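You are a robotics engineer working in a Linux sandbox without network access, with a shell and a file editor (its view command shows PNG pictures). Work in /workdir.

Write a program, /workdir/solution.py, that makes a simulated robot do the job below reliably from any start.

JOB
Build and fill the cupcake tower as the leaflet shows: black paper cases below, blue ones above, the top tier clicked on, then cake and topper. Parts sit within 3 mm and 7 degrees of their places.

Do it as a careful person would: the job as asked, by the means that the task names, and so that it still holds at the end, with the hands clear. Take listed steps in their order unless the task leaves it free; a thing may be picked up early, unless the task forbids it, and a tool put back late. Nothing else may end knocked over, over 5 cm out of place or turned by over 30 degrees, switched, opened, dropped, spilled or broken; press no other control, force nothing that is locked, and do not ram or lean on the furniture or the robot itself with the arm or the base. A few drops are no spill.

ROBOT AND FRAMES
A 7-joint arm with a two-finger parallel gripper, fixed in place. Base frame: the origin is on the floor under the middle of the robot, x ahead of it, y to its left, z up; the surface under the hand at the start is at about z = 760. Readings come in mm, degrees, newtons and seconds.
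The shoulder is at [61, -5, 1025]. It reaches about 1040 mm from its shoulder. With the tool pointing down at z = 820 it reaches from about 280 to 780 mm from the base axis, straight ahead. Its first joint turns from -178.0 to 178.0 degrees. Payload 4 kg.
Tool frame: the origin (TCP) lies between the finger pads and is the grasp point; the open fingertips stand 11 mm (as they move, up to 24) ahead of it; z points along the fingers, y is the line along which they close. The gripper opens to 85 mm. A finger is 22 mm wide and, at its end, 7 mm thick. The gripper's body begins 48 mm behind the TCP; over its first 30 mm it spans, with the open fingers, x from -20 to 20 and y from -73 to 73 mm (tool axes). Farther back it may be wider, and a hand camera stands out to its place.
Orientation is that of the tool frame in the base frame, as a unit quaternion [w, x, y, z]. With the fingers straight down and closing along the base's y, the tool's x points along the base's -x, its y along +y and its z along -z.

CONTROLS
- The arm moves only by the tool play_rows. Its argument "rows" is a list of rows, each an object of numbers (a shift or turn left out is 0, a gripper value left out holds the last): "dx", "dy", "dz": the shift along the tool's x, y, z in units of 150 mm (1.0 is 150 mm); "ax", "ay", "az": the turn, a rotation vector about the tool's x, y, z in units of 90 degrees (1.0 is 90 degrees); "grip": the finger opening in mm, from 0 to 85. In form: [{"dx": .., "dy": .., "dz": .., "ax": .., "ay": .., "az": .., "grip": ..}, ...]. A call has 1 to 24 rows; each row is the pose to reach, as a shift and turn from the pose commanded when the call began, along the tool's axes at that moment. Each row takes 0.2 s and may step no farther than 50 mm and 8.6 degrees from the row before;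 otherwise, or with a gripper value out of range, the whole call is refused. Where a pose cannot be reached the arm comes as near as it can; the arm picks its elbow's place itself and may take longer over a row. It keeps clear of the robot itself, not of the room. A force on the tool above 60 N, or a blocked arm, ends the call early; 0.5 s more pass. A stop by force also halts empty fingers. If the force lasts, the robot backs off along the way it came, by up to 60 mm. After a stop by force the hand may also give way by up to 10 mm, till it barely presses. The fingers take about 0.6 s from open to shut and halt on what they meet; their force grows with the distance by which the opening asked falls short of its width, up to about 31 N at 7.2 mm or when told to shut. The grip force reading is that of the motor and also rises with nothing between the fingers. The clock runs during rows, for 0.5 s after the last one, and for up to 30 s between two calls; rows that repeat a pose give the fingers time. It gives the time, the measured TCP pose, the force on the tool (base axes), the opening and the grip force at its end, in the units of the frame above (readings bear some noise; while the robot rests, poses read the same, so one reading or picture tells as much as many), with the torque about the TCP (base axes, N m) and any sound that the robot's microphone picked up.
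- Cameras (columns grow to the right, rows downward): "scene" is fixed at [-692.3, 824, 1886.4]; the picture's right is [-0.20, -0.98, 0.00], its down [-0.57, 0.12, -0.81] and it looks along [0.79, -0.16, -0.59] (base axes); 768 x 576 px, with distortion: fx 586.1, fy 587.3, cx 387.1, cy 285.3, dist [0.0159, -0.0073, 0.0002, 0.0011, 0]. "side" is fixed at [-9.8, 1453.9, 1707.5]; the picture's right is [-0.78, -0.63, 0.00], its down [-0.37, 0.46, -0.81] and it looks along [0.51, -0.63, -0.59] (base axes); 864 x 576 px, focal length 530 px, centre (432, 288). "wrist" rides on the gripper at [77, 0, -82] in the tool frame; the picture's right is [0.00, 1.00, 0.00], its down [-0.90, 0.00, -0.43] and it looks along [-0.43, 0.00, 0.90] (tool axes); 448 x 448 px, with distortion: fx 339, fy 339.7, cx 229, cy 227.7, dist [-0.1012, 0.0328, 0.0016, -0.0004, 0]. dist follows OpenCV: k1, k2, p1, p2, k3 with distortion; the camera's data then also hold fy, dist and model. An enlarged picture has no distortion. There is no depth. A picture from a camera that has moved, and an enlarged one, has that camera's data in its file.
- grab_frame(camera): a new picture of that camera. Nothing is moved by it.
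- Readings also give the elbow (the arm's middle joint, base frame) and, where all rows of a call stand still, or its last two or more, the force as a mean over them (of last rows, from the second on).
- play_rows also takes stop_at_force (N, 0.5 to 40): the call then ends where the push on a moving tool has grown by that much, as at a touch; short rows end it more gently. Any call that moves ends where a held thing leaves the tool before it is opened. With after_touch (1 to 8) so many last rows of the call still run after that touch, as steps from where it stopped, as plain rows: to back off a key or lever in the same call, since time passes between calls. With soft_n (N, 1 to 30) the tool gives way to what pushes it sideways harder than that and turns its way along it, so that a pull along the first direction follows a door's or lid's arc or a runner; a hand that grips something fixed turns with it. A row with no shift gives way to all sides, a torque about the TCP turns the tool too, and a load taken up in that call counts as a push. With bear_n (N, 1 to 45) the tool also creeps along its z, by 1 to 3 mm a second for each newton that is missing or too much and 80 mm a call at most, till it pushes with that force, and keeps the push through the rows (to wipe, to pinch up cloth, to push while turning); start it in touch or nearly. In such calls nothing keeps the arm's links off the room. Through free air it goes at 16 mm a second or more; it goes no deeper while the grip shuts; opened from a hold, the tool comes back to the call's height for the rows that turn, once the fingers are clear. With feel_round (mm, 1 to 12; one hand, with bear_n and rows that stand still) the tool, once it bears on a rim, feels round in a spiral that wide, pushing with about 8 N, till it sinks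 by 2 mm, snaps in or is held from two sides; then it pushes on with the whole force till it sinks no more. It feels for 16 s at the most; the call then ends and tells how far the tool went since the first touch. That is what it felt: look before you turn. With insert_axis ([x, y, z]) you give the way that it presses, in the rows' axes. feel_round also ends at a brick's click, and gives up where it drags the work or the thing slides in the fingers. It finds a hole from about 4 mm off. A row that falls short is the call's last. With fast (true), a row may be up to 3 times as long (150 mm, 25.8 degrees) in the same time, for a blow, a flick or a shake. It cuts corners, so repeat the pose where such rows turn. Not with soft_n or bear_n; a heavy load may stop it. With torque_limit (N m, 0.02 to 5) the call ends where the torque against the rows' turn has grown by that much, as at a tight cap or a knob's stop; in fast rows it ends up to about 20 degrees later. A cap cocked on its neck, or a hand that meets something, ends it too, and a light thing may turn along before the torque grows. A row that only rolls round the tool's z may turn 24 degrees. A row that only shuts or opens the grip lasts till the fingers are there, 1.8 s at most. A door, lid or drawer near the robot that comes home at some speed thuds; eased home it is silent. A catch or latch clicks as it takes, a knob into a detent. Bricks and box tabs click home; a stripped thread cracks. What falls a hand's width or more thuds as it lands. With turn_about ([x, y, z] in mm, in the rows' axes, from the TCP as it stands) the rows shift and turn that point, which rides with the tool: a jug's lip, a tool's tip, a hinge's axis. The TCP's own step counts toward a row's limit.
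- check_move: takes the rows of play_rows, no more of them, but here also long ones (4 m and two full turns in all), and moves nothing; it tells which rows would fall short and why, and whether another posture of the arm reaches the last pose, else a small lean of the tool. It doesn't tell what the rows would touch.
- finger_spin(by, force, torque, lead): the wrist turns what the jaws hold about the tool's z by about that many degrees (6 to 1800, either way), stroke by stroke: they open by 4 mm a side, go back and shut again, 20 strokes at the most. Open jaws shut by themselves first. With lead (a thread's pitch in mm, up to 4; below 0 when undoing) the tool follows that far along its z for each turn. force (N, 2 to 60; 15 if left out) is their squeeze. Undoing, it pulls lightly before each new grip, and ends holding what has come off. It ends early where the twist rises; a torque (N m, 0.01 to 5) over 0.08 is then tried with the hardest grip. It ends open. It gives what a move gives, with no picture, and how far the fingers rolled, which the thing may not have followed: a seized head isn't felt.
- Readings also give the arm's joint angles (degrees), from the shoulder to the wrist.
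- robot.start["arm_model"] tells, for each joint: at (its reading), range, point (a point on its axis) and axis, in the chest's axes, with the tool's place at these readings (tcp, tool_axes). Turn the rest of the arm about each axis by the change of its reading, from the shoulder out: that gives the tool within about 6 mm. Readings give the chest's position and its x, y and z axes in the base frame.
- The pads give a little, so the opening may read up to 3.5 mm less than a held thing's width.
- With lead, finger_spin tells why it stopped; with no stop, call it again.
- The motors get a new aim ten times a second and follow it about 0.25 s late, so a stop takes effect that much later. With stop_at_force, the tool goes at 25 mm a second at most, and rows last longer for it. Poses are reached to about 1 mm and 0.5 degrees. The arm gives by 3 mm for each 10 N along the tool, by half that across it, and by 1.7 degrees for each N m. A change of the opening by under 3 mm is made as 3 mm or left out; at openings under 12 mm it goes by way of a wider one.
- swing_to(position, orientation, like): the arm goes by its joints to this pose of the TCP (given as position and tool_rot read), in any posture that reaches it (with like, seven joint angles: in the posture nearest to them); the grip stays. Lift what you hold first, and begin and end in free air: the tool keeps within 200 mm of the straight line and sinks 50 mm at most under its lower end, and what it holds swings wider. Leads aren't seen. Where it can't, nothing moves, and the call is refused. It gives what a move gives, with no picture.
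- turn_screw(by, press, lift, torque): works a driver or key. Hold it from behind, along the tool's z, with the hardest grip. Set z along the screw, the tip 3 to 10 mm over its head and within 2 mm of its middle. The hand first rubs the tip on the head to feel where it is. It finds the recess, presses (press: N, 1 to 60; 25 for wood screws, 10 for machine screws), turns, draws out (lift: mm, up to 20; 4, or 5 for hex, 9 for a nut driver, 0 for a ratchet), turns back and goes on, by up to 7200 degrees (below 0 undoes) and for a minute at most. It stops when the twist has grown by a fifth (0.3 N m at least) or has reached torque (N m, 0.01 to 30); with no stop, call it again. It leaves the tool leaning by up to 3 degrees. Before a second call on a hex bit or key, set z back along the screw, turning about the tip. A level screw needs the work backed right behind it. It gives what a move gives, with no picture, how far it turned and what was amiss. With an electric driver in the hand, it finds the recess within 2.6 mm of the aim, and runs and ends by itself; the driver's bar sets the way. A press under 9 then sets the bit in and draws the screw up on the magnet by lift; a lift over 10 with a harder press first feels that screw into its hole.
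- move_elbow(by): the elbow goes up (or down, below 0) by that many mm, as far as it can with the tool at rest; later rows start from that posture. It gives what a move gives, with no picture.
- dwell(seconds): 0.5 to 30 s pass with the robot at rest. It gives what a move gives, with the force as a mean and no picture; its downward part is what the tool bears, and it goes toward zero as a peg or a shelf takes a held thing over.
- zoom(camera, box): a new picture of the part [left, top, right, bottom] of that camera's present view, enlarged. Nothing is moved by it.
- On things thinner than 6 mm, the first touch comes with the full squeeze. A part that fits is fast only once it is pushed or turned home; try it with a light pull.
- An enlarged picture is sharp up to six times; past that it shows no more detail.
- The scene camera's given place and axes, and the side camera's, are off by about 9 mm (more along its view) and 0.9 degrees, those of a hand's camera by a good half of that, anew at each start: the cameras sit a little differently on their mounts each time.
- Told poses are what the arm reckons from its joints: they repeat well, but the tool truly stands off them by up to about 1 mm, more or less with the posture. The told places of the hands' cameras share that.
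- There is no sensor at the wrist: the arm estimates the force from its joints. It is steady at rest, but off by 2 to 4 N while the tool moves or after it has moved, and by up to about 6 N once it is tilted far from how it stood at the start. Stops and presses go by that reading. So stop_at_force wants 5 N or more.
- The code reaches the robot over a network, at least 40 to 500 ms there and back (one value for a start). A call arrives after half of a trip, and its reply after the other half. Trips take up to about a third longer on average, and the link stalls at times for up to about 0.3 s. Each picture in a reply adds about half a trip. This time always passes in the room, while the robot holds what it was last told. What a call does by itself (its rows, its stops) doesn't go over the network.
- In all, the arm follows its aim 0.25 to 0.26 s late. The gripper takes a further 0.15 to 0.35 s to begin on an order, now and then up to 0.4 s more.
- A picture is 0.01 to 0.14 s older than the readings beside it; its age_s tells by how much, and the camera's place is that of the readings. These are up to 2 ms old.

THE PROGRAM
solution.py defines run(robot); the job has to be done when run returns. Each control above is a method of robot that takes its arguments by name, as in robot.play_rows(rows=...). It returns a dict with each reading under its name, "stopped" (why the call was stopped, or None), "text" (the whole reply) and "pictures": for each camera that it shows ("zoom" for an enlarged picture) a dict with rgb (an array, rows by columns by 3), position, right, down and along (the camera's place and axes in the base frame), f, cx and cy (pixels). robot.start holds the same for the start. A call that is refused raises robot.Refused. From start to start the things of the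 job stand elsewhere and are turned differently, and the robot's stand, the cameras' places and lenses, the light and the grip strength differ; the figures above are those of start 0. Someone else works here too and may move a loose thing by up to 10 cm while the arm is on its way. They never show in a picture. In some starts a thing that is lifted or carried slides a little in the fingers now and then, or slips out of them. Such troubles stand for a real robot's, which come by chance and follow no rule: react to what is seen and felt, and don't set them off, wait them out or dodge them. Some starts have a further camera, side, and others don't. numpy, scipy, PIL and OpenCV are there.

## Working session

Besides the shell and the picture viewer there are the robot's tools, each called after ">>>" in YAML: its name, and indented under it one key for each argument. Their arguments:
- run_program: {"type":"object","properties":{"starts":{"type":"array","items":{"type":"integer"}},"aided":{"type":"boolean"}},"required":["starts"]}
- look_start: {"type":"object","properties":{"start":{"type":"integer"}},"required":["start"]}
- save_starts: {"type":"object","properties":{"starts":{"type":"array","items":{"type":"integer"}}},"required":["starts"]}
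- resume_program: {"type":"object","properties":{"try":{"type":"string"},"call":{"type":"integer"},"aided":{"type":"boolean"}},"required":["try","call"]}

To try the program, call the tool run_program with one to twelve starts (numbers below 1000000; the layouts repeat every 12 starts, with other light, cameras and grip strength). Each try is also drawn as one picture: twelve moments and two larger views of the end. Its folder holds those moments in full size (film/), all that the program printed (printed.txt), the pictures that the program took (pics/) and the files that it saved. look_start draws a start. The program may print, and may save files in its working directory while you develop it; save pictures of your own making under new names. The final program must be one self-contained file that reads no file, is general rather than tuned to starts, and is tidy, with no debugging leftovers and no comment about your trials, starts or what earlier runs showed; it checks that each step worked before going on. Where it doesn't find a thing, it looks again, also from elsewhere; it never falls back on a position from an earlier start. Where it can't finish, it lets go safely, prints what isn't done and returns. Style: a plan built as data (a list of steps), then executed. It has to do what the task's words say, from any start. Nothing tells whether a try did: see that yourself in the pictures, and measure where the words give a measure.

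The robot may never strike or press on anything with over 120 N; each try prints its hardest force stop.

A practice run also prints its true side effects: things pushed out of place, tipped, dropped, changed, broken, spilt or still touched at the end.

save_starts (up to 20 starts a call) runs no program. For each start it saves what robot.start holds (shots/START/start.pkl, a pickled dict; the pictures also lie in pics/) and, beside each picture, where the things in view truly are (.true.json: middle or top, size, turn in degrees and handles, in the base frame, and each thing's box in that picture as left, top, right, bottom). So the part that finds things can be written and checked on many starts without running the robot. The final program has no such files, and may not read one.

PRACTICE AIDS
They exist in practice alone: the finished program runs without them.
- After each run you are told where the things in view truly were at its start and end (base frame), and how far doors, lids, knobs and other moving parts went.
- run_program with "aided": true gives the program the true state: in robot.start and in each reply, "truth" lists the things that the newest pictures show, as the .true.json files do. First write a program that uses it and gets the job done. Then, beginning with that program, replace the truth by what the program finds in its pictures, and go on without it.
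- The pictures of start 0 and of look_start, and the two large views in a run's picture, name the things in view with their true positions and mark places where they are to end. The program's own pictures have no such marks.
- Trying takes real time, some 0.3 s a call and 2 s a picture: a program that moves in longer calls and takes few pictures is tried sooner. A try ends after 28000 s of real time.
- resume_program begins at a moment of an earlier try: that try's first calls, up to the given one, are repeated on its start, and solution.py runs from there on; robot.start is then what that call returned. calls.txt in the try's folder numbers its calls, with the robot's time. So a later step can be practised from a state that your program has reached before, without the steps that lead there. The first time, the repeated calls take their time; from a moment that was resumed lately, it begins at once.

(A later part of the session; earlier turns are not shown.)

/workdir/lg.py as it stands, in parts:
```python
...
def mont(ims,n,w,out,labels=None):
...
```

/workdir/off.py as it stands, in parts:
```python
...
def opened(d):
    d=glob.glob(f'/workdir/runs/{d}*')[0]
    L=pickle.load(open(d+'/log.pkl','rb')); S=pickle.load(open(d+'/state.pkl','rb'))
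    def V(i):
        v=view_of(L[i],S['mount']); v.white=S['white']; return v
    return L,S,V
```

```bash
cd /workdir; cat src/f_find.py; cat dev.py exp7.py off.py lg.py resume.py sl.sh
```

```text
# ---------------------------------------------------------------- finding the parts

def rate(views, kind, stance, places, ring=True, samples=17):
    """How well a part fits the colours of the views, from 0 to 1, with its middle over each of the places.

    stance: its pose with the middle over the origin. ring: the table should show all round it.
    """
    hits, counts = np.zeros((2, len(places), len(PAINT)))
    middles = places + apply(stance, Z * kind.height / 2)
    steps = np.linspace(-1, 1, samples) * (kind.size + 6)
    square = np.stack(np.meshgrid(steps, steps), -1).reshape(-1, 2)
    for view in views:
        pixels = view.project(middles)
        depth = apply(inv(view.camera), middles)[:, 2]
        shown = np.flatnonzero(view.shows(pixels) & (depth > 60) & (view.f * kind.size / depth > 22))
        tiles = np.floor(pixels[shown] / (.2 * view.f)) @ [1, 1000]
        for tile in np.unique(tiles):
            group = shown[tiles == tile]
            model = group[norm(pixels[group] - pixels[group].mean(axis=0)).argmin()]
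            offsets = square * view.f / depth[model] * norm(middles[model] - view.eye) / depth[model]
            colour = cast(kind.lathes, pose(places[model]) @ stance, view.eye, view.rays(pixels[model] + offsets))[1]
            near = cv2.dilate(np.uint8(colour != BACKGROUND).reshape(samples, -1), np.ones((1 + 2 * ring,) * 2)).ravel() > 0
            used = near & (colour != UNKNOWN) & (colour != SHADE)
            index = view.index(pixels[group, None] + offsets[used])
            sort = np.eye(len(PAINT))[colour[used]]
            counts[group] += view.open[index] @ sort
            hits[group] += view.open[index] * (view.likeness[(*index, colour[used])] / 255) @ sort
    weight = counts / (counts + 4 + .06 * counts.sum(axis=1, keepdims=True))
    score = np.exp(np.sum(weight * np.log(.02 + hits / np.maximum(counts, 1)), 1) / np.maximum(weight.sum(axis=1), 1e-6))
    return score * (counts.sum(axis=1) > 25)


def share(views, points, colour):
    """How much the points look like the colour, as a mean over the views that show them."""
    total, count = np.zeros((2, *points.shape[:-1]))
    for view in views:
        index = view.index(view.project(points))
        total += view.open[index] * (view.likeness[(*index, colour)] / 255)
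        count += view.open[index]
    return total / np.maximum(count, 1)


def stances(kind, upright):
    """The ways in which a part may rest with its middle over the origin."""
    if upright:
        return [spin(yaw) for yaw in kind.yaws]
    ways = [spin(yaw) @ pose(Z * height, Y * tilt) @ spin(roll)
            for tilt, height, roll in kind.rests for yaw in range(0, 360, 20 if tilt > 45 else 45)]
    return [pose(apply(way, Z * kind.height / 2) * [-1, -1, 0]) @ way for way in ways]


def guesses(views, kind, places, upright, most):
    """The likeliest poses of a part over the places."""
    ways = stances(kind, upright)
    if ways:
        places = places[share(views, places + apply(ways[0], Z * kind.height * (.7 if upright else .5)), UNKNOWN) > .6]
    if not ways or not len(places):
        return []
    scores = np.array([rate(views, kind, way, places) for way in ways])
    best, found = scores.max(axis=0), []
    while len(found) < most and best.max() > .42:
        i = best.argmax()
        found.append(pose(places[i]) @ ways[scores[:, i].argmax()])
        best[norm(places - places[i]) < .8 * kind.size] = 0
    return found


def refine(views, kind, T, others, slack=(6, 6, 5, 6, 6, 10), reaches=(9, 5, 2.5, 1.2)):
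    """A part's pose, fitted to the nearest views, and how sure that is, from 0 to 1."""
    middle = apply(T, Z * kind.height / 2)
    if len(views) > 2:
        views = sorted((view for view in views if view.shows(view.project(middle))), key=lambda view: norm(view.eye - middle))[:4]
    others = [other for other in others if norm(other.middle - middle) < other.kind.size + kind.size + 40]
    T, met, _ = fit(views, kind.lathes, T, placed(T, middle), np.array(slack) * [1, 1, 1, 1, 1, len(kind.yaws) > 1], reaches, others)
    return T, met


def overlap(a, b):
    return min(a.distance(b.hull()).min(), b.distance(a.hull()).min()) < -6 or norm(a.middle - b.middle) < 20


def find(views, kinds, places, known):
    """Looks for parts of these kinds: first for those that clearly stand upright, then for the others."""
    found, maybe = [], []
    for upright, needed in ((True, .62), (False, .35)):
        missing = Counter(kinds) - Counter(thing.kind for thing in found)
        for thing in known + found:
            places = places[thing.distance(places + Z * 15) > 5]
        for kind, count in missing.items():
            for T in guesses(views, kind, places, upright, count + 5):
                T, met = refine(views, kind, T, known + found)
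                alike = rate(views, kind, T, np.zeros((1, 3)))[0]
                maybe.append((met * alike ** 2, met * (alike > .55), Thing(kind, T)))
        for _, met, thing in sorted(maybe, key=lambda entry: -entry[0]):
            if met > needed and missing[thing.kind] and not any(overlap(thing, other) for other in known + found):
                found.append(thing)
                missing[thing.kind] -= 1
    return found


def peg_scores(views, T, yaws):
    """How strongly the edges of a square peg that stands at T show, for each turn of it."""
    half, top = PEG_SIDE / 2, PEG_HEIGHT
    s = np.linspace(-.8, .8, 9)[:, None]
    # each edge: its middle, half its length, and the normals of the two faces that meet there
    edges = [((half - 1.5, 0, top), Y * (half - 1.5), Z, X + Z), ((half, 0, top - 1.5), Y * half, X + Z, X),
             ((half, 0, 0), Y * half, X, X), ((half, half, top / 2 - .8), Z * (top / 2 - .8), X, Y)]
    scores = np.zeros(len(yaws))
    for view in views:
        scale = view.f / norm(view.eye - T[:3, 3])
        grey = np.log(cv2.GaussianBlur(view.rgb.mean(axis=2), (0, 0), max(.15 * scale, .7)) + 20)
        for i, yaw in enumerate(yaws):
            for side in range(4):
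                S = T @ spin(yaw + 90 * side)
                eye = apply(inv(S), view.eye)
                for middle, run, *faces in edges:
                    line = view.project(apply(S, middle + s * run))
                    if max(unit(eye - middle) @ face for face in faces) > .05 and view.shows(line).all():
                        normal = unit(line[-1] - line[0])[::-1] * [1, -1]
                        band = line[:, None] + np.linspace(-.75, .75, 7)[:, None] * scale * normal
                        profile = map_coordinates(grey, [band[..., 1], band[..., 0]], order=1)
                        step = np.abs(np.median(profile[:, 2:] - profile[:, :-2], axis=0)).max()
                        scores[i] += np.sqrt(step) * norm(line[-1] - line[0]) / scale
    return scores


def leaflet_foot(views, centre):
    """The table's frame, from the straight edge between cloth and paper behind the bottom tier; and how clear that is."""
    def step(along, normal, at):
        points = at + along
        return share(views, points - 4 * normal, CLOTH) * share(views, points + 4 * normal, WHITE)

    angles, distances = bearing(centre) + np.arange(-80, 80), np.arange(110, 300, 2.0)
    normals = heading(angles)[:, None, None]
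    scores = step(np.cross(normals, Z) * np.arange(-130, 131, 10)[:, None], normals,
                  centre + normals * distances[:, None, None]).mean(axis=2)
    i, j = np.unravel_index(gaussian_filter1d(scores, 1).argmax(), scores.shape)
    table = pose(centre + heading(angles[i]) * distances[j], Z * (angles[i] - 90))
    aside = np.arange(-360, 361, 4.0)
    paper = step(aside[:, None] * table[:3, 0], table[:3, 1], table[:3, 3]) - .3
    middle = aside[np.convolve(paper, np.ones(int(LEAFLET_WIDTH / 4)), "same").argmax()]
    return table @ pose(X * middle), scores[i, j]


# ---- development helpers (not part of the final program)
import pickle, time as _time
_LOG=[]
def P(*a):
    with open('log.txt','a') as f: f.write(' '.join(str(x) for x in a)+'\n')
class Spy:
    """logs every call and keeps the pictures"""
    def __init__(s,robot): s._r=robot; s.start=robot.start; s.Refused=robot.Refused; s.state=robot.start; s.truth=robot.start.get('truth'); s.n=0
    def __getattr__(s,name):
        def call(**kw):
            r=getattr(s._r,name)(**kw); s.n+=1
            if r.get('truth'): s.truth=r['truth']
            if 'position' in r:
                s.state=r
                extra=[l for l in r['text'].split('\n') if l.split(':')[0] not in ('clock','position','tool_rot','ft_force','ft_torque','opening','grip_force','joint angles','elbow','chest position','chest axes') and not l.startswith('joints allow')]
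                o={k:v for k,v in kw.items() if k!='rows'}
                g=kw['rows'][-1].get('grip') if 'rows' in kw else None
                P('  #%d'%s.n,name[:4],len(kw.get('rows',[])),'g=%.1f'%g if g is not None else '',o or '',r['clock'],r['position'],'j',[int(round(x)) for x in r['joint angles']],'F',r['ft_force'],'o',r['opening'],r['grip_force'],r['stopped'] or '',extra or '')
            elif r['pictures']:
                pic=list(r['pictures'].values())[0]
                _LOG.append(dict(n=s.n,tag=TAG[0],pic=pic,state={k:v for k,v in s.state.items() if k not in('pictures','truth','arm_model')},truth=r.get('truth')))
                P('  #%d'%s.n,'pic',len(_LOG)-1,TAG[0],kw.get('box'))
            else: P('  #%d'%s.n,name,r['text'][:200])
            return r
        return call
    def save(s): pickle.dump(_LOG,open('log.pkl','wb'))
TAG=['']
def sh(T): return f'{T[:3,3].round(1)} y{bearing(T[:3,0]):.1f} t{tilt_of(T):.1f}'
def DEBUG(what,name,T,T0,met,rt):
    D=inv(T0)@T; P(what,name[-12:],sh(T),'d',(T[:3,3]-T0[:3,3]).round(1),turn_of(T@inv(T0)).round(1),'met %.2f rate %.2f'%(met,rt))
def dump(b): pickle.dump(dict(mount=b.eyes.mount,white=b.eyes.white,table=b.room.table,cloth=b.room.cloth,things=[(t.kind.name,t.pose) for t in b.room.things]),open('state.pkl','wb'))
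KINDS={k.name:k for k in (BOTTOM,MIDDLE,TOP,CAKE,RED_PILLAR,BLUE_PILLAR,TOPPER,CHOCOLATE,VANILLA)}
_SNAPS={}
def snap(b,i):
    """the builder's state before step i, for resume_program"""
    r=b.robot; th=b.room.things
    _SNAPS[i]=dict(n=r.n,mount=b.eyes.mount,white=b.eyes.white,table=b.room.table,level=b.room.level,cloth=None if b.room.cloth is None else b.room.cloth.astype(np.float16),
        things=[(t.kind.name,t.pose,t.seated) for t in th],done=[th.index(s.thing) if s.thing else None for s in b.plan],
        start={k:v for k,v in r.start.items() if k in('arm_model','chest position')},wrist={k:(v if k!='rgb' else v.shape) for k,v in b.eyes.wrist.items()})
    pickle.dump(_SNAPS,open('snaps.pkl','wb'))
def restore(robot,S):
    robot.start=dict(robot.start,**S['start']); robot.start['pictures']={'wrist':dict(S['wrist'],rgb=np.zeros(S['wrist']['rgb'],np.uint8))}; robot.n=S['n']
    b=Builder(robot,make_plan()); b.eyes.mount,b.eyes.white=S['mount'],S['white']; b.room.table,b.room.level,b.room.cloth=S['table'],S['level'],S['cloth'].astype(float)
    b.room.things=[Thing(KINDS[n],T,s) for n,T,s in S['things']]
    for s,k in zip(b.plan,S['done']): s.thing=None if k is None else b.room.things[k]
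    return b
SKIP=(); RESUME=None; LAST=99
def run(robot):
    robot=Spy(robot)
    if RESUME:
        import base64,zlib
        first,S=pickle.loads(zlib.decompress(base64.b64decode(RESUME))); b=restore(robot,S); dump(b)
    else: first,b=0,Builder(robot,make_plan())
    try:
        for i,step in enumerate(b.plan):
            if i<first or i in SKIP or i>LAST: continue
            snap(b,i); P('=== step',i,step.kind.name,'call',robot.n); f=b.carry_out(step)
            if i==0: dump(b)
            if f: b.hand.let_go(); P('FAILED',f); print('FAILED',i,f); break
        else: print('DONE')
    finally: robot.save()
import glob,os
exec(''.join(open(f).read() for f in sorted(glob.glob('/workdir/src/*.py'))))
import pickle,sys,time
TAG=['']
def P(*a): pass
def DEBUG(*a): pass
from lg import mont
NAMES={'bottom tier':BOTTOM,'middle tier':MIDDLE,'mini chocolate cupcake':CHOCOLATE,'mini vanilla cupcake':VANILLA,'red banded pillar':RED_PILLAR,'blue banded pillar':BLUE_PILLAR,'little iced cake':CAKE,'life ring topper':TOPPER}
def tool_of(l):
    w,x,y,z=l['state']['tool_rot']; return pose(l['state']['position'],Rotation.from_quat([x,y,z,w]).as_rotvec(degrees=True))
def view_of(l,mount=np.eye(4)):
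    return View(l['pic'],mount,[apply(tool_of(l),c) for c in finger_corners(l['state']['opening'])])
def truth_of(L):
    T={}
    for l in L:
        for t in l['truth'] or []: T[(t['name'],tuple(np.round(np.array(t['centre'])/20)))]=t
    return list(T.values())
def draw(view,things,m=None):
    m=view.rgb.copy() if m is None else m
    for t in things:
        for p in outline(view,t.kind.lathes,t.pose,spacing=2)[1]: m[int(p[1]+.5),int(p[0]+.5)]=(0,255,0)
    return m
def load(d,tags=('survey',)):
    d=glob.glob(f'/workdir/runs/008_start{d}')[0] if isinstance(d,int) else d
    L=pickle.load(open(d+'/log.pkl','rb')); S=pickle.load(open(d+'/state.pkl','rb'))
    V=[view_of(l,S['mount']) for l in L if l['tag'] in tags]
    for v in V: v.white=S['white']
    return V,S,truth_of(L)
ALL=[MIDDLE,TOP,CAKE,RED_PILLAR,BLUE_PILLAR,TOPPER]+[CHOCOLATE]*6+[VANILLA]*4
KINDS={k.name:k for k in ALL+[BOTTOM]}
def report(found,TT):
    o=[]
    for f in found:
        m=f.middle; k=f.kind; t=min(TT,key=lambda t:norm(m[:2]-t['centre'][:2])); d=norm(m[:2]-t['centre'][:2])
        if k is TOP: o.append('top z%.1f t%d'%(f.pose[2,3],tilt_of(f.pose)))
        elif NAMES[t['name']] is not k or d>4 or abs(tilt_of(f.pose)-t['tilt'])>7 or t['tilt']>5: o.append('%s=%s d%d t%d/%d'%(k.name[-10:],t['name'][:8],d,tilt_of(f.pose),t['tilt']))
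    return o,[k.name for k in Counter(ALL)-Counter(f.kind for f in found)]
def check(v,kind,T,others=(),k=2,half=None):
    """draws the expected edges: green met, red missed (with where the edge was found)"""
    m=cv2.resize(v.rgb,None,fx=k,fy=k,interpolation=cv2.INTER_CUBIC)
    pts,px,n,st,sc=outline(v,kind.lathes,T,others,1.5)
    if len(pts):
        off,s=find_edges(v,px,n,st,sc,1.5); ok=(s>16)&(np.abs(off/sc)<.45+.6/sc)
        for p,nn,o,ss,g in zip(px,n,off,s,ok):
            a=tuple(int(x) for x in (p+.5)*k); b=tuple(int(x) for x in (p+o*nn+.5)*k)
            cv2.circle(m,a,2,(0,255,0) if g else (255,0,0) if ss>16 else (255,0,255),-1)
            if ss>16: cv2.line(m,a,b,(255,255,0),1)
    c=v.project(apply(T,Z*kind.height/2))*k; h=int(v.f*(half or kind.size)/norm(T[:3,3]-v.eye)*k*1.1)
    return np.ascontiguousarray(m[max(int(c[1])-h,0):int(c[1])+h,max(int(c[0])-h,0):int(c[0])+h])
def opened(d):
    d=glob.glob(f'/workdir/runs/{d}*')[0]
    L=pickle.load(open(d+'/log.pkl','rb')); S=pickle.load(open(d+'/state.pkl','rb'))
    def V(i):
        v=view_of(L[i],S['mount']); v.white=S['white']; return v
    return L,S,V
import pickle,sys,cv2,numpy as np
def mont(ims,n,w,out,labels=None):
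    o=[]
    for i,m in enumerate(ims):
        s=w/max(m.shape[:2]); m=cv2.resize(m,None,fx=s,fy=s,interpolation=cv2.INTER_CUBIC if s>1 else cv2.INTER_AREA)
        if labels: cv2.putText(m,str(labels[i]),(4,16),0,.5,(0,255,0),1)
        o.append(m)
    H=max(m.shape[0] for m in o)
    o=[cv2.copyMakeBorder(m,0,H-m.shape[0],0,w-m.shape[1],0) for m in o]
    while len(o)%n: o.append(o[0]*0)
    cv2.imwrite(out,np.vstack([np.hstack(o[i:i+n]) for i in range(0,len(o),n)])[:,:,::-1])
if __name__=='__main__':
    L=pickle.load(open(sys.argv[1],'rb')); tags=sys.argv[5:]
    S=[(i,l) for i,l in enumerate(L) if l['tag'] in tags]
    mont([np.ascontiguousarray(l['pic']['rgb']) for i,l in S],int(sys.argv[3]),int(sys.argv[4]),sys.argv[2],[f"{i} {l['tag']}" for i,l in S])
# python3 resume.py RUN STEP [extra python line]: builds a solution.py that goes on from that step; prints the call number
import sys,glob,pickle,base64,zlib,subprocess
d=glob.glob(f'/workdir/runs/{sys.argv[1]}*')[0]; i=int(sys.argv[2]); S=pickle.load(open(d+'/snaps.pkl','rb'))[i]
open('/tmp/res.py','w').write('RESUME=%r\n'%base64.b64encode(zlib.compress(pickle.dumps((i,S))))+'\n'.join(sys.argv[3:])+'\n')
subprocess.run(['python3','/workdir/build.py','/workdir/dev.py','/workdir/exp7.py','/tmp/res.py']); print(d,'call',S['n'])
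#!/bin/bash
# short log: sl.sh RUN [from-step]
f=$(ls -d /workdir/runs/$1*)/log.txt
sed -n "/=== step ${2:-1} /,\$p" $f | grep -v '^  #' | grep -v '^merits' | sed -E 's/^measure /m /; s/ rate 0.00//; s/ +/ /g' | cut -c1-150
```

```bash
cd /workdir; ls runs/013_start24; sed -n '/=== step 6 /,$p' runs/013_start24/log.txt | cut -c1-260 | sed -E "s/ j \[[^]]*\]//" | head -130
```

```text
calls.txt
film
film.png
log.pkl
log.txt
pics
printed.txt
snaps.pkl
solution.py
state.pkl
=== step 6 cupcake in a black case call 139
merits [40.3 34.8]
  #140 play 6   332.5 [270.4, 692.0, 878.2] F [0.1, -0.9, 1.5] o 57.3 0.0  
  #141 play 4 g=65.0  334.6 [270.6, 691.9, 878.3] F [0.3, -0.7, 1.9] o 65.3 0.0  ['mean force: [0.41, -0.75, 1.79]']
  #142 pic 45 hover [144, 129, 332, 317]
measure a black case [271.6 703.8 769.2] y-0.0 t0.1 d [ 0.9 -1.6  0. ] [ 0.1 -0.1 -0. ] met 0.93 rate 0.81
  #143 play 2   336.8 [271.9, 693.2, 858.1] F [0.6, -0.7, 0.4] o 65.3 0.1  
  #144 play 5  {'stop_at_force': 7} 340.0 [271.2, 701.9, 804.6] F [1.3, -0.8, 2.0] o 65.3 0.1  
  #145 play 4 g=36.0  342.2 [271.2, 702.4, 806.0] F [0.9, -1.2, 3.6] o 38.1 3.7  ['mean force: [1.03, -1.16, 2.97]']
  #146 play 4   343.9 [271.0, 702.3, 833.4] F [0.6, -1.2, 1.4] o 38.1 3.2  
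  #147 play 4   345.9 [270.5, 702.3, 911.0] F [1.0, -0.7, 0.3] o 38.1 3.5  
  #148 play 14   349.6 [353.5, 450.3, 913.4] F [0.6, -0.6, 2.4] o 38.1 3.2  
  #149 play 4   351.4 [352.6, 448.7, 849.7] F [-1.1, -0.7, 0.8] o 38.1 3.1  
  #150 pic 46 load [70, 100, 418, 448]
load a black case [-5.  -0.  35.3] y90.0 t170.6 d [ 0.1 -0.1 -1.1] [0.  0.8 0. ] met 0.85 rate 0.00
   far a black case [-5.3 -0.  35.9] y90.2 t170.7 d [-0.2 -0.1 -0.5] [0.  0.9 0.3] met 0.86 rate 0.00
  #151 pic 47 base [0, 0, 448, 448]
measure bottom tier [424.3 473.1 760.5] y-42.2 t0.1 d [ 0.1  0.1 -0.2] [0.2 0.  0.1] met 0.87 rate 0.00
  #152 play 2  {'stop_at_force': 8} 355.2 [353.0, 448.5, 827.6] F [-0.8, 0.4, 1.2] o 38.1 3.3  
  #153 play 1  {'stop_at_force': 6} 356.6 [352.7, 449.3, 819.4] F [0.4, -0.5, 4.2] o 38.1 3.4  
short 0.2585751906827909
  #154 pic 48 load [69, 98, 419, 448]
load a black case [-4.7 -0.2 35.3] y90.2 t171.2 d [ 0.3 -0.2  0.1] [0.3 0.6 0.2] met 0.68 rate 0.00
   far a black case [ 0.7 -0.2 35. ] y90.6 t178.8 d [ 5.7 -0.2 -0.3] [0.2 8.2 0.6] met 0.96 rate 0.00
  #155 play 4 g=57.0  359.8 [352.7, 449.3, 818.4] F [0.2, -1.2, 1.6] o 57.3 0.1  ['mean force: [0.1, -0.99, 2.24]']
  #156 play 7   362.2 [363.7, 444.1, 892.3] F [-0.9, -0.3, 1.2] o 57.3 0.1  
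  #157 pic 49 after [143, 126, 333, 316]
  #158 play 22   368.3 [368.1, 394.7, 927.8] F [-0.6, -0.8, 2.4] o 57.3 0.0  
  #159 play 17   372.7 [371.2, 356.3, 953.8] F [-0.2, -0.5, 0.8] o 57.3 0.1  
  #160 pic 50 after [172, 164, 294, 286]
measure a black case [349.8 450.  785.2] y62.8 t1.6 d [-2.   0.2  1.7] [1.4 0.8 0. ] met 0.60 rate 0.82
judge [-2.   0.2  1.7] turn 1.6
merits [43.6]
  #161 play 22   379.4 [318.3, 390.7, 955.1] F [-1.2, -0.4, 1.2] o 57.3 0.0  
  #162 play 22   384.9 [264.4, 424.7, 956.3] F [1.7, -0.4, 1.4] o 57.3 0.1  
  #163 play 3   386.5 [257.3, 429.5, 956.1] F [1.0, -0.3, -1.2] o 57.3 0.0  
  #164 pic 51 after [174, 163, 296, 285]
  #165 play 22   392.5 [311.0, 395.1, 956.1] F [-0.2, 0.0, 0.4] o 57.3 0.1  
  #166 play 22   397.9 [362.7, 360.9, 956.4] F [-0.5, -1.2, 1.8] o 57.3 0.1  
  #167 play 3   399.4 [370.5, 356.6, 956.0] F [0.8, -0.5, 1.4] o 57.3 0.0  
  #168 pic 52 after [174, 163, 296, 285]
measure a black case [349.4 450.8 784.6] y62.8 t2.4 d [-0.4  0.7 -0.6] [-0.1  1.2  0. ] met 0.77 rate 0.84
  #169 play 9   403.5 [353.2, 448.7, 894.8] F [-1.2, -0.3, 1.5] o 57.3 0.2  
  #170 play 4 g=65.0  405.6 [353.2, 448.4, 895.0] F [-1.1, -0.6, 1.8] o 65.3 0.0  ['mean force: [-1.09, -0.54, 1.7]']
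  #171 pic 53 hover [143, 126, 331, 314]
measure a black case [349.6 449.2 784.5] y62.8 t1.4 d [ 0.2 -1.6 -0.1] [-1.8 -0.7  0. ] met 0.80 rate 0.85
  #172 play 2   407.8 [351.1, 449.7, 874.8] F [0.7, 0.2, 2.3] o 65.3 0.0  
  #173 play 5  {'stop_at_force': 7} 411.0 [350.8, 448.9, 819.5] F [-0.2, -0.7, 0.9] o 65.3 0.1  
  #174 play 4 g=36.0  413.2 [351.0, 449.1, 820.8] F [-0.1, -0.8, 3.1] o 38.1 3.5  ['mean force: [-0.21, -0.82, 2.21]']
  #175 play 4   415.5 [350.6, 449.0, 848.5] F [1.2, -0.7, 1.9] o 32.6 18.9  
  #176 play 1   416.7 [352.2, 449.1, 849.3] F [1.5, 0.5, 0.9] o 35.8 0.0 stopped in row 1: the held thing left the tool; the commanded pose is now the measured one ['stopped in row 1: the held thing left the tool; the commanded
TROUBLE the arm was stopped on its way: stopped in row 1: the held thing left the tool; the commanded pose is now the measured one
  #177 play 4 g=57.0  418.8 [352.3, 449.1, 849.5] F [2.0, 0.3, 1.7] o 57.3 0.0  ['mean force: [2.02, 0.31, 1.61]']
  #178 play 7   421.2 [352.4, 449.3, 924.8] F [-0.5, -1.6, 0.6] o 57.3 0.0  
  #179 play 6   423.3 [473.1, 354.0, 1027.3] F [-0.1, -0.2, 1.6] o 57.3 0.0  
  #180 pic 54 recover [0, 0, 448, 448]
  #181 play 22   429.4 [379.1, 428.0, 1027.6] F [1.5, -0.7, 0.6] o 57.3 0.0  
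  #182 play 19   434.2 [296.3, 490.7, 1027.5] F [0.4, 0.6, 0.8] o 57.3 0.0  
  #183 pic 55 recover [0, 0, 448, 448]
measure bottom tier [424.4 472.5 760.4] y-42.3 t0.2 d [ 0.1 -0.6 -0.1] [ 0.1 -0.1 -0.1] met 0.78 rate 0.49
  #184 play 5   437.7 [259.0, 429.4, 954.4] F [0.0, -0.9, 0.5] o 57.3 0.1  
  #185 pic 56 recover [173, 163, 295, 285]
  #186 play 22   443.8 [312.1, 395.1, 954.4] F [0.0, 0.0, 2.3] o 57.3 0.0  
  #187 play 22   449.2 [364.8, 361.0, 954.0] F [0.0, -0.7, 1.6] o 57.3 0.0  
  #188 play 3   450.8 [371.5, 356.2, 954.8] F [0.2, -0.2, 2.7] o 57.3 0.1  
  #189 pic 57 recover [173, 163, 295, 285]
measure a black case [350.5 451.  784.2] y-42.3 t3.4 d [-1.4  1.7  0.7] [-2.1  2.6  0. ] met 0.47 rate 0.79
measure a black case [350.4 450.9 784.2] y-42.3 t3.7 d [-1.5  1.6  0.7] [-2.5  2.7  0. ] met 0.49 rate 0.79
  #190 play 12   455.6 [187.5, 653.5, 1044.2] F [0.3, -0.4, 0.6] o 57.3 0.1  
  #191 pic 58 survey [0, 0, 448, 448]
  #192 play 9   459.1 [357.8, 454.4, 1044.8] F [0.4, 1.3, 2.0] o 57.3 0.0  
  #193 pic 59 survey [0, 0, 448, 448]
  #194 play 9   462.6 [516.2, 215.0, 1045.4] F [0.4, -1.2, 1.6] o 57.3 0.1  
  #195 pic 60 survey [0, 0, 448, 448]
  #196 play 8   465.8 [661.7, 32.6, 1044.1] F [0.7, -0.6, 1.0] o 57.3 0.0  
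  #197 pic 61 survey [0, 0, 448, 448]
  #198 play 22   472.1 [639.9, 130.2, 1044.9] F [-0.2, -0.5, 0.6] o 57.3 0.1  
  #199 play 22   477.5 [618.1, 227.6, 1044.5] F [0.6, -0.9, 2.3] o 57.3 0.0  
  #200 pic 62 survey [0, 0, 448, 448]
  #201 play 9   480.9 [396.2, 376.1, 1045.2] F [-0.1, -0.8, 1.7] o 57.3 0.1  
  #202 pic 63 survey [0, 0, 448, 448]
  #203 play 9   484.3 [172.7, 532.4, 1044.2] F [0.3, -1.3, -0.4] o 57.3 0.0  
  #204 pic 64 survey [0, 0, 448, 448]
  #205 play 7   487.4 [-1.3, 662.7, 1046.0] F [-0.3, -0.6, 0.4] o 57.3 0.1  
  #206 pic 65 survey [0, 0, 448, 448]
merits [42.5]
  #207 play 12   521.8 [260.5, 431.9, 955.3] F [-0.7, -2.1, 1.2] o 57.3 0.1  
  #208 pic 66 survey [172, 163, 294, 285]
  #209 play 22   527.9 [312.9, 398.2, 955.3] F [1.3, -0.4, -0.8] o 57.3 0.0  
  #210 play 22   533.2 [365.6, 363.8, 955.4] F [-0.4, 0.4, 0.6] o 57.3 0.1  
  #211 play 3   534.8 [372.2, 359.1, 955.7] F [-0.2, 0.1, 1.7] o 57.3 0.2  
  #212 pic 67 survey [172, 162, 294, 284]
measure a black case [350.7 450.6 784.1] y-0.2 t4.0 d [-2.3  1.5 -0.4] [ 1.6  3.3 -0.3] met 0.50 rate 0.78
measure a black case [350.5 450.7 783.9] y-0.2 t3.8 d [-2.5  1.6 -0.6] [ 2.3  3.7 -0.3] met 0.50 rate 0.79
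  #213 play 20   541.3 [350.8, 458.7, 894.2] F [1.9, -1.9, 1.4] o 57.3 0.0  
  #214 play 4 g=65.0  543.5 [350.8, 458.9, 894.2] F [1.6, -1.8, 1.6] o 65.3 0.1  ['mean force: [1.65, -1.77, 1.61]']
  #215 pic 68 hover [145, 127, 333, 315]
measure a black case [352.3 449.4 784.5] y0.1 t5.4 d [-0.7  0.3  0. ] [-0.3 -0.2  0. ] met 0.54 rate 0.71
  #216 play 16   548.5 [410.3, 376.2, 955.9] F [0.4, -0.5, 1.9] o 65.3 0.1  
  #217 pic 69 hover [173, 164, 295, 286]
measure a black case [351.6 448.6 782.8] y-0.0 t5.5 d [-1.4 -0.5 -1.6] [-0.6  0.8 -0.1] met 0.46 rate 0.78
measure a black case [352.  450.3 782.8] y0.1 t6.0 d [-1.   1.2 -1.6] [ 8.3 -4.   0.5] met 0.55 rate 0.76
  #218 play 4   551.9 [343.1, 443.5, 893.4] F [0.4, -1.7, 1.8] o 65.3 0.1  
  #219 play 4 g=65.0  553.6 [342.4, 444.1, 892.4] F [0.0, -1.1, 2.0] o 65.3 0.0  ['mean force: [0.08, -1.14, 2.06]']
  #220 pic 70 hover [143, 125, 333, 315]
measure a black case [351.9 450.4 782.9] y0.1 t6.5 d [-0.1  0.1  0.1] [-0.2 -0.7 -0.1] met 0.53 rate 0.64
  #221 play 2   556.0 [342.9, 444.9, 872.5] F [0.7, -0.5, 0.5] o 65.3 0.0  
  #222 play 5  {'stop_at_force': 7} 559.1 [348.6, 447.4, 817.9] F [0.1, -0.7, 1.9] o 65.3 0.1  
  #223 play 4 g=36.0  561.2 [348.6, 447.4, 818.4] F [0.1, -1.0, 2.7] o 36.8 1.0  ['mean force: [0.09, -0.84, 2.29]']
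  #224 play 4   563.0 [348.9, 447.7, 846.4] F [-1.4, -0.1, 1.5] o 36.8 0.6  
TROUBLE the cupcake in a black case didn't come up with the fingers
  #225 play 4 g=57.0  565.2 [348.9, 447.6, 846.3] F [-1.3, -0.1, 1.8] o 57.3 0.0  ['mean force: [-1.33, -0.16, 1.74]']
  #226 play 7   567.5 [341.8, 443.6, 920.8] F [-0.2, -0.2, 0.5] o 57.3 0.0  
  #227 play 6   569.7 [472.2, 353.6, 1027.5] F [-0.3, 1.5, 0.7] o 57.3 0.1  
  #228 pic 71 recover [0, 0, 448, 448]
  #229 play 22   575.8 [378.9, 426.6, 1028.1] F [-0.3, -0.8, 1.7] o 57.3 0.1  
  #230 play 19   580.5 [297.0, 489.9, 1027.5] F [1.5, -0.5, 1.1] o 57.3 0.1  
  #231 pic 72 recover [0, 0, 448, 448]
measure bottom tier [424.2 472.8 760.4] y-42.3 t0.2 d [-0.2  0.3 -0.1] [0.1 0.  0. ] met 0.81 rate 0.49
  #232 play 5   584.1 [258.1, 430.2, 954.5] F [1.6, -0.3, 0.8] o 57.3 0.0  
  #233 pic 73 recover [172, 165, 294, 287]
  #234 play 22   590.2 [311.7, 395.6, 954.2] F [-0.1, -0.7, 1.1] o 57.3 0.0  
  #235 play 22   595.6 [364.8, 362.0, 954.8] F [0.3, 0.3, 1.3] o 57.3 0.2  
  #236 play 3   597.2 [371.2, 356.6, 954.6] F [-0.7, -0.9, 1.6] o 57.3 0.1  
  #237 pic 74 recover [173, 163, 295, 285]
measure a black case [349.  450.1 784.3] y-42.3 t2.0 d [-2.6  0.5  0.9] [0.8 1.9 0. ] met 0.54 rate 0.77
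measure a black case [348.9 450.2 784.9] y-42.3 t1.8 d [-2.7  0.6  1.5] [1.2 1.3 0. ] met 0.52 rate 0.77
  #238 play 12   602.1 [187.4, 653.6, 1043.1] F [0.5, -0.9, 1.1] o 57.3 0.1  
  #239 pic 75 survey [0, 0, 448, 448]
  #240 play 9   605.5 [357.4, 454.9, 1045.2] F [0.6, -0.4, 1.4] o 57.3 0.0  
```

```bash
cd /workdir; sed -n '/#256 /,$p' runs/013_start24/log.txt | grep -v ' pic ' | grep -v -E '^  #[0-9]+ play (22|9|8|7|12) ' | cut -c1-200 | sed -E "s/ j \[[^]]*\]//; s/\['mean force.*//" | head -110; cat runs/013_start24/printed.txt | tail -30
```

```text
  #262 play 11   680.5 [576.2, 302.8, 1067.9] F [0.6, -0.7, 0.7] o 57.3 0.0  
  #267 play 4   691.8 [669.9, 200.1, 1068.6] F [-0.4, -1.6, 1.4] o 57.3 0.0  
  #271 play 11   699.2 [243.3, 612.7, 1067.5] F [-0.3, -0.9, 0.7] o 57.3 0.1  
merits [34.5]
  #275 play 14   736.6 [162.8, 787.8, 876.6] F [-0.5, -0.7, 1.2] o 57.3 0.1  
  #276 play 4 g=65.0  738.7 [162.7, 787.6, 876.3] F [0.3, -0.2, 0.9] o 65.3 0.0  
measure a black case [162.8 810.6 769.5] y-0.0 t0.0 d [-0.2 -1.3  0.3] [ 0. -0. -0.] met 0.99 rate 0.77
  #278 play 2   740.9 [162.1, 792.3, 858.0] F [0.0, -0.3, 0.8] o 65.3 0.1  
  #279 play 5  {'stop_at_force': 7} 744.1 [162.4, 808.4, 804.9] F [0.0, -0.4, 2.4] o 65.3 0.0  
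  #280 play 4 g=36.0  746.7 [162.6, 808.5, 805.6] F [-0.2, -1.0, 4.2] o 36.8 13.5  
  #281 play 4   747.9 [162.5, 808.9, 813.9] F [0.0, -1.2, 1.1] o 36.8 0.0 stopped in row 2: the held thing left the tool; the commanded pose is now the measured one ['s
TROUBLE the cupcake in a black case didn't come up with the fingers
  #282 play 4 g=57.0  750.2 [162.6, 808.9, 813.5] F [0.2, -1.2, 1.4] o 57.6 0.1  
  #285 play 5   760.0 [472.4, 353.5, 1028.2] F [0.0, -0.8, 0.8] o 57.6 0.1  
  #287 move 0  {'by': 200} 762.8 [472.7, 353.5, 1028.0] F [-0.2, -1.1, 0.9] o 57.6 0.1  ['out of reach, approached as far as the arm can: row 1']
  #289 play 19   773.0 [297.1, 489.7, 1027.1] F [-0.6, -1.1, 1.4] o 57.6 0.1  
measure bottom tier [424.3 472.6 760.3] y-42.3 t0.2 d [ 0.1 -0.2 -0.1] [-0. -0. -0.] met 0.80 rate 0.50
  #291 play 5   776.4 [259.0, 429.0, 954.7] F [0.0, -0.9, 0.2] o 57.6 0.1  
  #293 move 0  {'by': 200} 778.8 [259.1, 429.4, 954.7] F [1.2, -1.7, 0.1] o 57.6 0.1  ['out of reach, approached as far as the arm can: row 1']
  #296 play 3   791.1 [372.1, 356.2, 954.2] F [0.6, -1.7, 1.3] o 57.6 0.1  
measure a black case [349.2 450.  783.8] y-42.3 t1.8 d [-2.6  0.6  0.5] [0.3 1.8 0. ] met 0.52 rate 0.77
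measure a black case [349.2 450.  784.5] y-42.3 t1.3 d [-2.7  0.6  1.2] [0.6 1.1 0. ] met 0.51 rate 0.77
  #302 play 10   803.2 [515.0, 214.9, 1044.6] F [1.6, 0.4, 1.2] o 57.6 0.0  
  #306 move 0  {'by': 200} 808.6 [661.1, 30.7, 1045.1] F [0.4, -0.1, 1.3] o 57.6 0.1  ['out of reach, approached as far as the arm can: row 1']
  #314 move 0  {'by': 200} 829.3 [172.5, 531.6, 1045.4] F [0.6, -1.0, 1.4] o 57.6 0.1  ['out of reach, approached as far as the arm can: row 1']
merits [43.7]
  #321 play 3   879.8 [369.7, 355.8, 955.4] F [-0.7, -0.2, 1.1] o 57.6 0.1  
measure a black case [348.8 450.3 784.8] y0.1 t2.4 d [-1.2 -0.8  0.3] [-2.1  2.2  0.1] met 0.52 rate 0.78
measure a black case [348.8 450.3 784.7] y0.1 t2.4 d [-1.2 -0.8  0.2] [-2.3  2.3  0.1] met 0.52 rate 0.78
  #324 play 4 g=65.0  886.8 [348.8, 442.2, 895.1] F [-0.7, -0.7, 0.7] o 65.6 0.0  
measure a black case [352.1 450.2 784.7] y-0.1 t3.3 d [ 2.1 -0.9  0.2] [-2.1 -1.7 -0.2] met 0.51 rate 0.71
  #327 play 18   897.8 [256.9, 428.6, 955.6] F [-0.3, -1.5, 0.1] o 65.6 0.1  
measure a black case [352.2 450.1 784.7] y-0.1 t3.6 d [ 2.2 -1.   0.2] [-2.6 -2.3 -0.2] met 0.47 rate 0.75
measure a black case [352.2 450.  785. ] y-0.1 t3.5 d [ 2.2 -1.2  0.5] [-3.1 -2.5 -0.2] met 0.51 rate 0.76
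TROUBLE the cupcake in a black case is no longer where it was
  #331 play 1   911.0 [473.4, 353.8, 1028.0] F [-0.5, 0.2, 1.9] o 65.6 0.0  
  #334 play 19   921.8 [297.0, 490.2, 1027.7] F [1.7, -0.3, -0.3] o 65.6 0.0  
measure bottom tier [424.4 472.5 760.3] y-42.2 t0.2 d [ 0.1 -0.1 -0. ] [0. 0. 0.] met 0.92 rate 0.50
  #336 play 5   925.2 [258.4, 429.3, 955.3] F [0.3, -1.6, 0.5] o 65.6 0.1  
  #340 play 3   938.2 [371.5, 356.3, 954.3] F [1.1, -1.6, 1.2] o 65.6 0.0  
measure a black case [349.4 449.9 784. ] y-42.3 t1.4 d [-2.5  0.6  0.7] [0.1 1.4 0. ] met 0.53 rate 0.77
measure a black case [349.4 449.9 784.5] y-42.3 t1.0 d [-2.5  0.6  1.2] [0.3 0.9 0. ] met 0.51 rate 0.77
merits [43.8]
  #363 play 3   1024.2 [370.2, 356.7, 954.9] F [1.5, 0.1, 2.6] o 65.6 0.2  
measure a black case [349.1 450.2 784.5] y0.0 t1.6 d [-1.  -0.6 -0.3] [-1.7  2.   0.1] met 0.51 rate 0.78
measure a black case [349.1 450.2 784.5] y0.0 t1.6 d [-1.  -0.6 -0.3] [-1.8  2.1  0.1] met 0.52 rate 0.78
  #366 play 4 g=65.0  1030.0 [347.7, 445.5, 895.3] F [0.3, 0.3, 1.1] o 65.6 0.1  
measure a black case [352.  449.7 785. ] y-0.1 t2.7 d [ 1.9 -1.1  0.2] [-1.5 -1.3 -0.1] met 0.53 rate 0.70
  #369 play 19   1041.1 [257.2, 429.3, 955.3] F [0.3, -0.8, 0.1] o 65.6 0.0  
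measure a black case [352.3 450.2 785. ] y-0.1 t3.9 d [ 2.1 -0.6  0.2] [-1.1 -2.5 -0.1] met 0.45 rate 0.75
measure a black case [352.5 449.8 785.9] y-0.1 t4.4 d [ 2.4 -1.   1.1] [-1.8 -3.3 -0.2] met 0.43 rate 0.76
TROUBLE the cupcake in a black case is no longer where it was
FAILED the cupcake in a black case is no longer where it was
FAILED 6 the cupcake in a black case is no longer where it was
```

```bash
cd /workdir; grep -E 'g=36.0' -A2 runs/013_start24/log.txt | cut -c1-200 | sed -E "s/ j \[[^]]*\]//; s/\['mean force.*//"; sed -n 170,180p runs/013_start24/calls.txt | cut -c1-400
```

```text
  #61 play 4 g=36.0  162.0 [296.1, 603.4, 805.8] F [0.6, -0.2, 3.7] o 37.8 4.0  
  #62 play 4   163.7 [297.0, 603.8, 833.8] F [-0.9, -0.8, 2.0] o 37.8 3.7  
  #63 play 6   166.0 [296.5, 602.8, 937.4] F [-0.5, -1.3, -0.5] o 37.8 3.5  
--
  #83 play 4 g=36.0  210.9 [120.6, 661.2, 805.6] F [0.6, -0.2, 3.6] o 38.1 4.0  
  #84 play 4   212.7 [120.5, 661.2, 832.5] F [0.6, -1.1, 0.4] o 37.8 3.3  
  #85 play 4   214.7 [119.5, 660.6, 911.1] F [-0.1, -1.2, 0.2] o 37.8 3.9  
--
  #104 play 4 g=36.0  258.5 [164.4, 595.2, 806.0] F [-0.3, -0.6, 3.2] o 38.1 3.8  
  #105 play 4   260.2 [164.8, 595.4, 832.6] F [0.8, 0.2, 1.2] o 38.1 3.6  
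  #106 play 3   261.8 [165.1, 595.4, 887.8] F [-0.6, 0.3, 1.1] o 38.1 2.9  
--
  #125 play 4 g=36.0  303.1 [26.2, 704.3, 806.2] F [-1.1, -0.8, 3.0] o 38.1 3.3  
  #126 play 4   304.9 [25.9, 704.7, 833.5] F [0.7, -1.3, -0.2] o 38.1 4.0  
  #127 play 3   306.6 [25.8, 704.5, 886.7] F [-0.3, -1.0, 0.8] o 38.1 3.4  
--
  #145 play 4 g=36.0  342.2 [271.2, 702.4, 806.0] F [0.9, -1.2, 3.6] o 38.1 3.7  
  #146 play 4   343.9 [271.0, 702.3, 833.4] F [0.6, -1.2, 1.4] o 38.1 3.2  
  #147 play 4   345.9 [270.5, 702.3, 911.0] F [1.0, -0.7, 0.3] o 38.1 3.5  
--
  #174 play 4 g=36.0  413.2 [351.0, 449.1, 820.8] F [-0.1, -0.8, 3.1] o 38.1 3.5  
  #175 play 4   415.5 [350.6, 449.0, 848.5] F [1.2, -0.7, 1.9] o 32.6 18.9  
  #176 play 1   416.7 [352.2, 449.1, 849.3] F [1.5, 0.5, 0.9] o 35.8 0.0 stopped in row 1: the held thing left the tool; the commanded pose is now the measured one ['s
--
  #223 play 4 g=36.0  561.2 [348.6, 447.4, 818.4] F [0.1, -1.0, 2.7] o 36.8 1.0  
  #224 play 4   563.0 [348.9, 447.7, 846.4] F [-1.4, -0.1, 1.5] o 36.8 0.6  
TROUBLE the cupcake in a black case didn't come up with the fingers
--
  #280 play 4 g=36.0  746.7 [162.6, 808.5, 805.6] F [-0.2, -1.0, 4.2] o 36.8 13.5  
  #281 play 4   747.9 [162.5, 808.9, 813.9] F [0.0, -1.2, 1.1] o 36.8 0.0 stopped in row 2: the held thing left the tool; the commanded pose is now the measured one ['s
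TROUBLE the cupcake in a black case didn't come up with the fingers
170 405.6 s play_rows
171 406.1 s zoom
172 407.8 s play_rows
173 411.0 s play_rows
174 413.2 s play_rows
175 415.5 s play_rows
176 416.7 s play_rows
177 418.8 s play_rows
178 421.2 s play_rows
179 423.3 s play_rows
180 423.8 s zoom
```

```bash
cd /workdir; grep -n ' pic ' runs/013_start24/log.txt | awk '{print $2,$4,$5}' | tr '\n' ';' | cut -c1-2500; python3 - <<'E'
from off import *
L,S,V=opened('013')
idx=[48,49,50,53,56,57,68,70,73,74]
idx+= [i for i,l in enumerate(L) if 276<=l['n']<=278]
mont([np.ascontiguousarray(L[i]['pic']['rgb']) for i in idx],4,380,'v/a.png',[f"{i} {L[i]['tag']}" for i in idx])
E
```

```text
#1 0 cal;#3 1 cal;#5 2 cal;#7 3 cal;#9 4 cal;#11 5 cal;#13 6 cal;#15 7 survey;#17 8 survey;#20 9 survey;#22 10 survey;#25 11 survey;#27 12 survey;#29 13 survey;#31 14 survey;#36 15 hover;#45 16 load;#47 17 load;#48 18 base;#53 19 after;#55 20 after;#58 21 hover;#66 22 load;#67 23 base;#70 24 load;#73 25 after;#76 26 after;#80 27 hover;#88 28 load;#89 29 base;#92 30 load;#95 31 after;#98 32 after;#101 33 hover;#109 34 load;#110 35 base;#113 36 load;#116 37 after;#119 38 after;#122 39 hover;#130 40 load;#131 41 base;#134 42 load;#137 43 after;#139 44 after;#142 45 hover;#150 46 load;#151 47 base;#154 48 load;#157 49 after;#160 50 after;#164 51 after;#168 52 after;#171 53 hover;#180 54 recover;#183 55 recover;#185 56 recover;#189 57 recover;#191 58 survey;#193 59 survey;#195 60 survey;#197 61 survey;#200 62 survey;#202 63 survey;#204 64 survey;#206 65 survey;#208 66 survey;#212 67 survey;#215 68 hover;#217 69 hover;#220 70 hover;#228 71 recover;#231 72 recover;#233 73 recover;#237 74 recover;#239 75 survey;#241 76 survey;#243 77 survey;#245 78 survey;#249 79 survey;#251 80 survey;#253 81 survey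;#256 82 survey;#259 83 survey;#261 84 survey;#263 85 survey;#265 86 survey;#268 87 survey;#270 88 survey;#272 89 survey;#274 90 survey;#277 91 hover;#286 92 recover;#290 93 recover;#292 94 recover;#297 95 recover;#299 96 survey;#301 97 survey;#303 98 survey;#305 99 survey;#309 100 survey;#311 101 survey;#313 102 survey;#316 103 survey;#318 104 survey;#322 105 survey;#325 106 hover;#328 107 hover;#332 108 recover;#335 109 recover;#337 110 recover;#341 111 recover;#343 112 survey;#345 113 survey;#347 114 survey;#349 115 survey;#352 116 survey;#354 117 survey;#356 118 survey;#358 119 survey;#360 120 survey;#364 121 survey;#367 122 hover;#370 123 hover;
```

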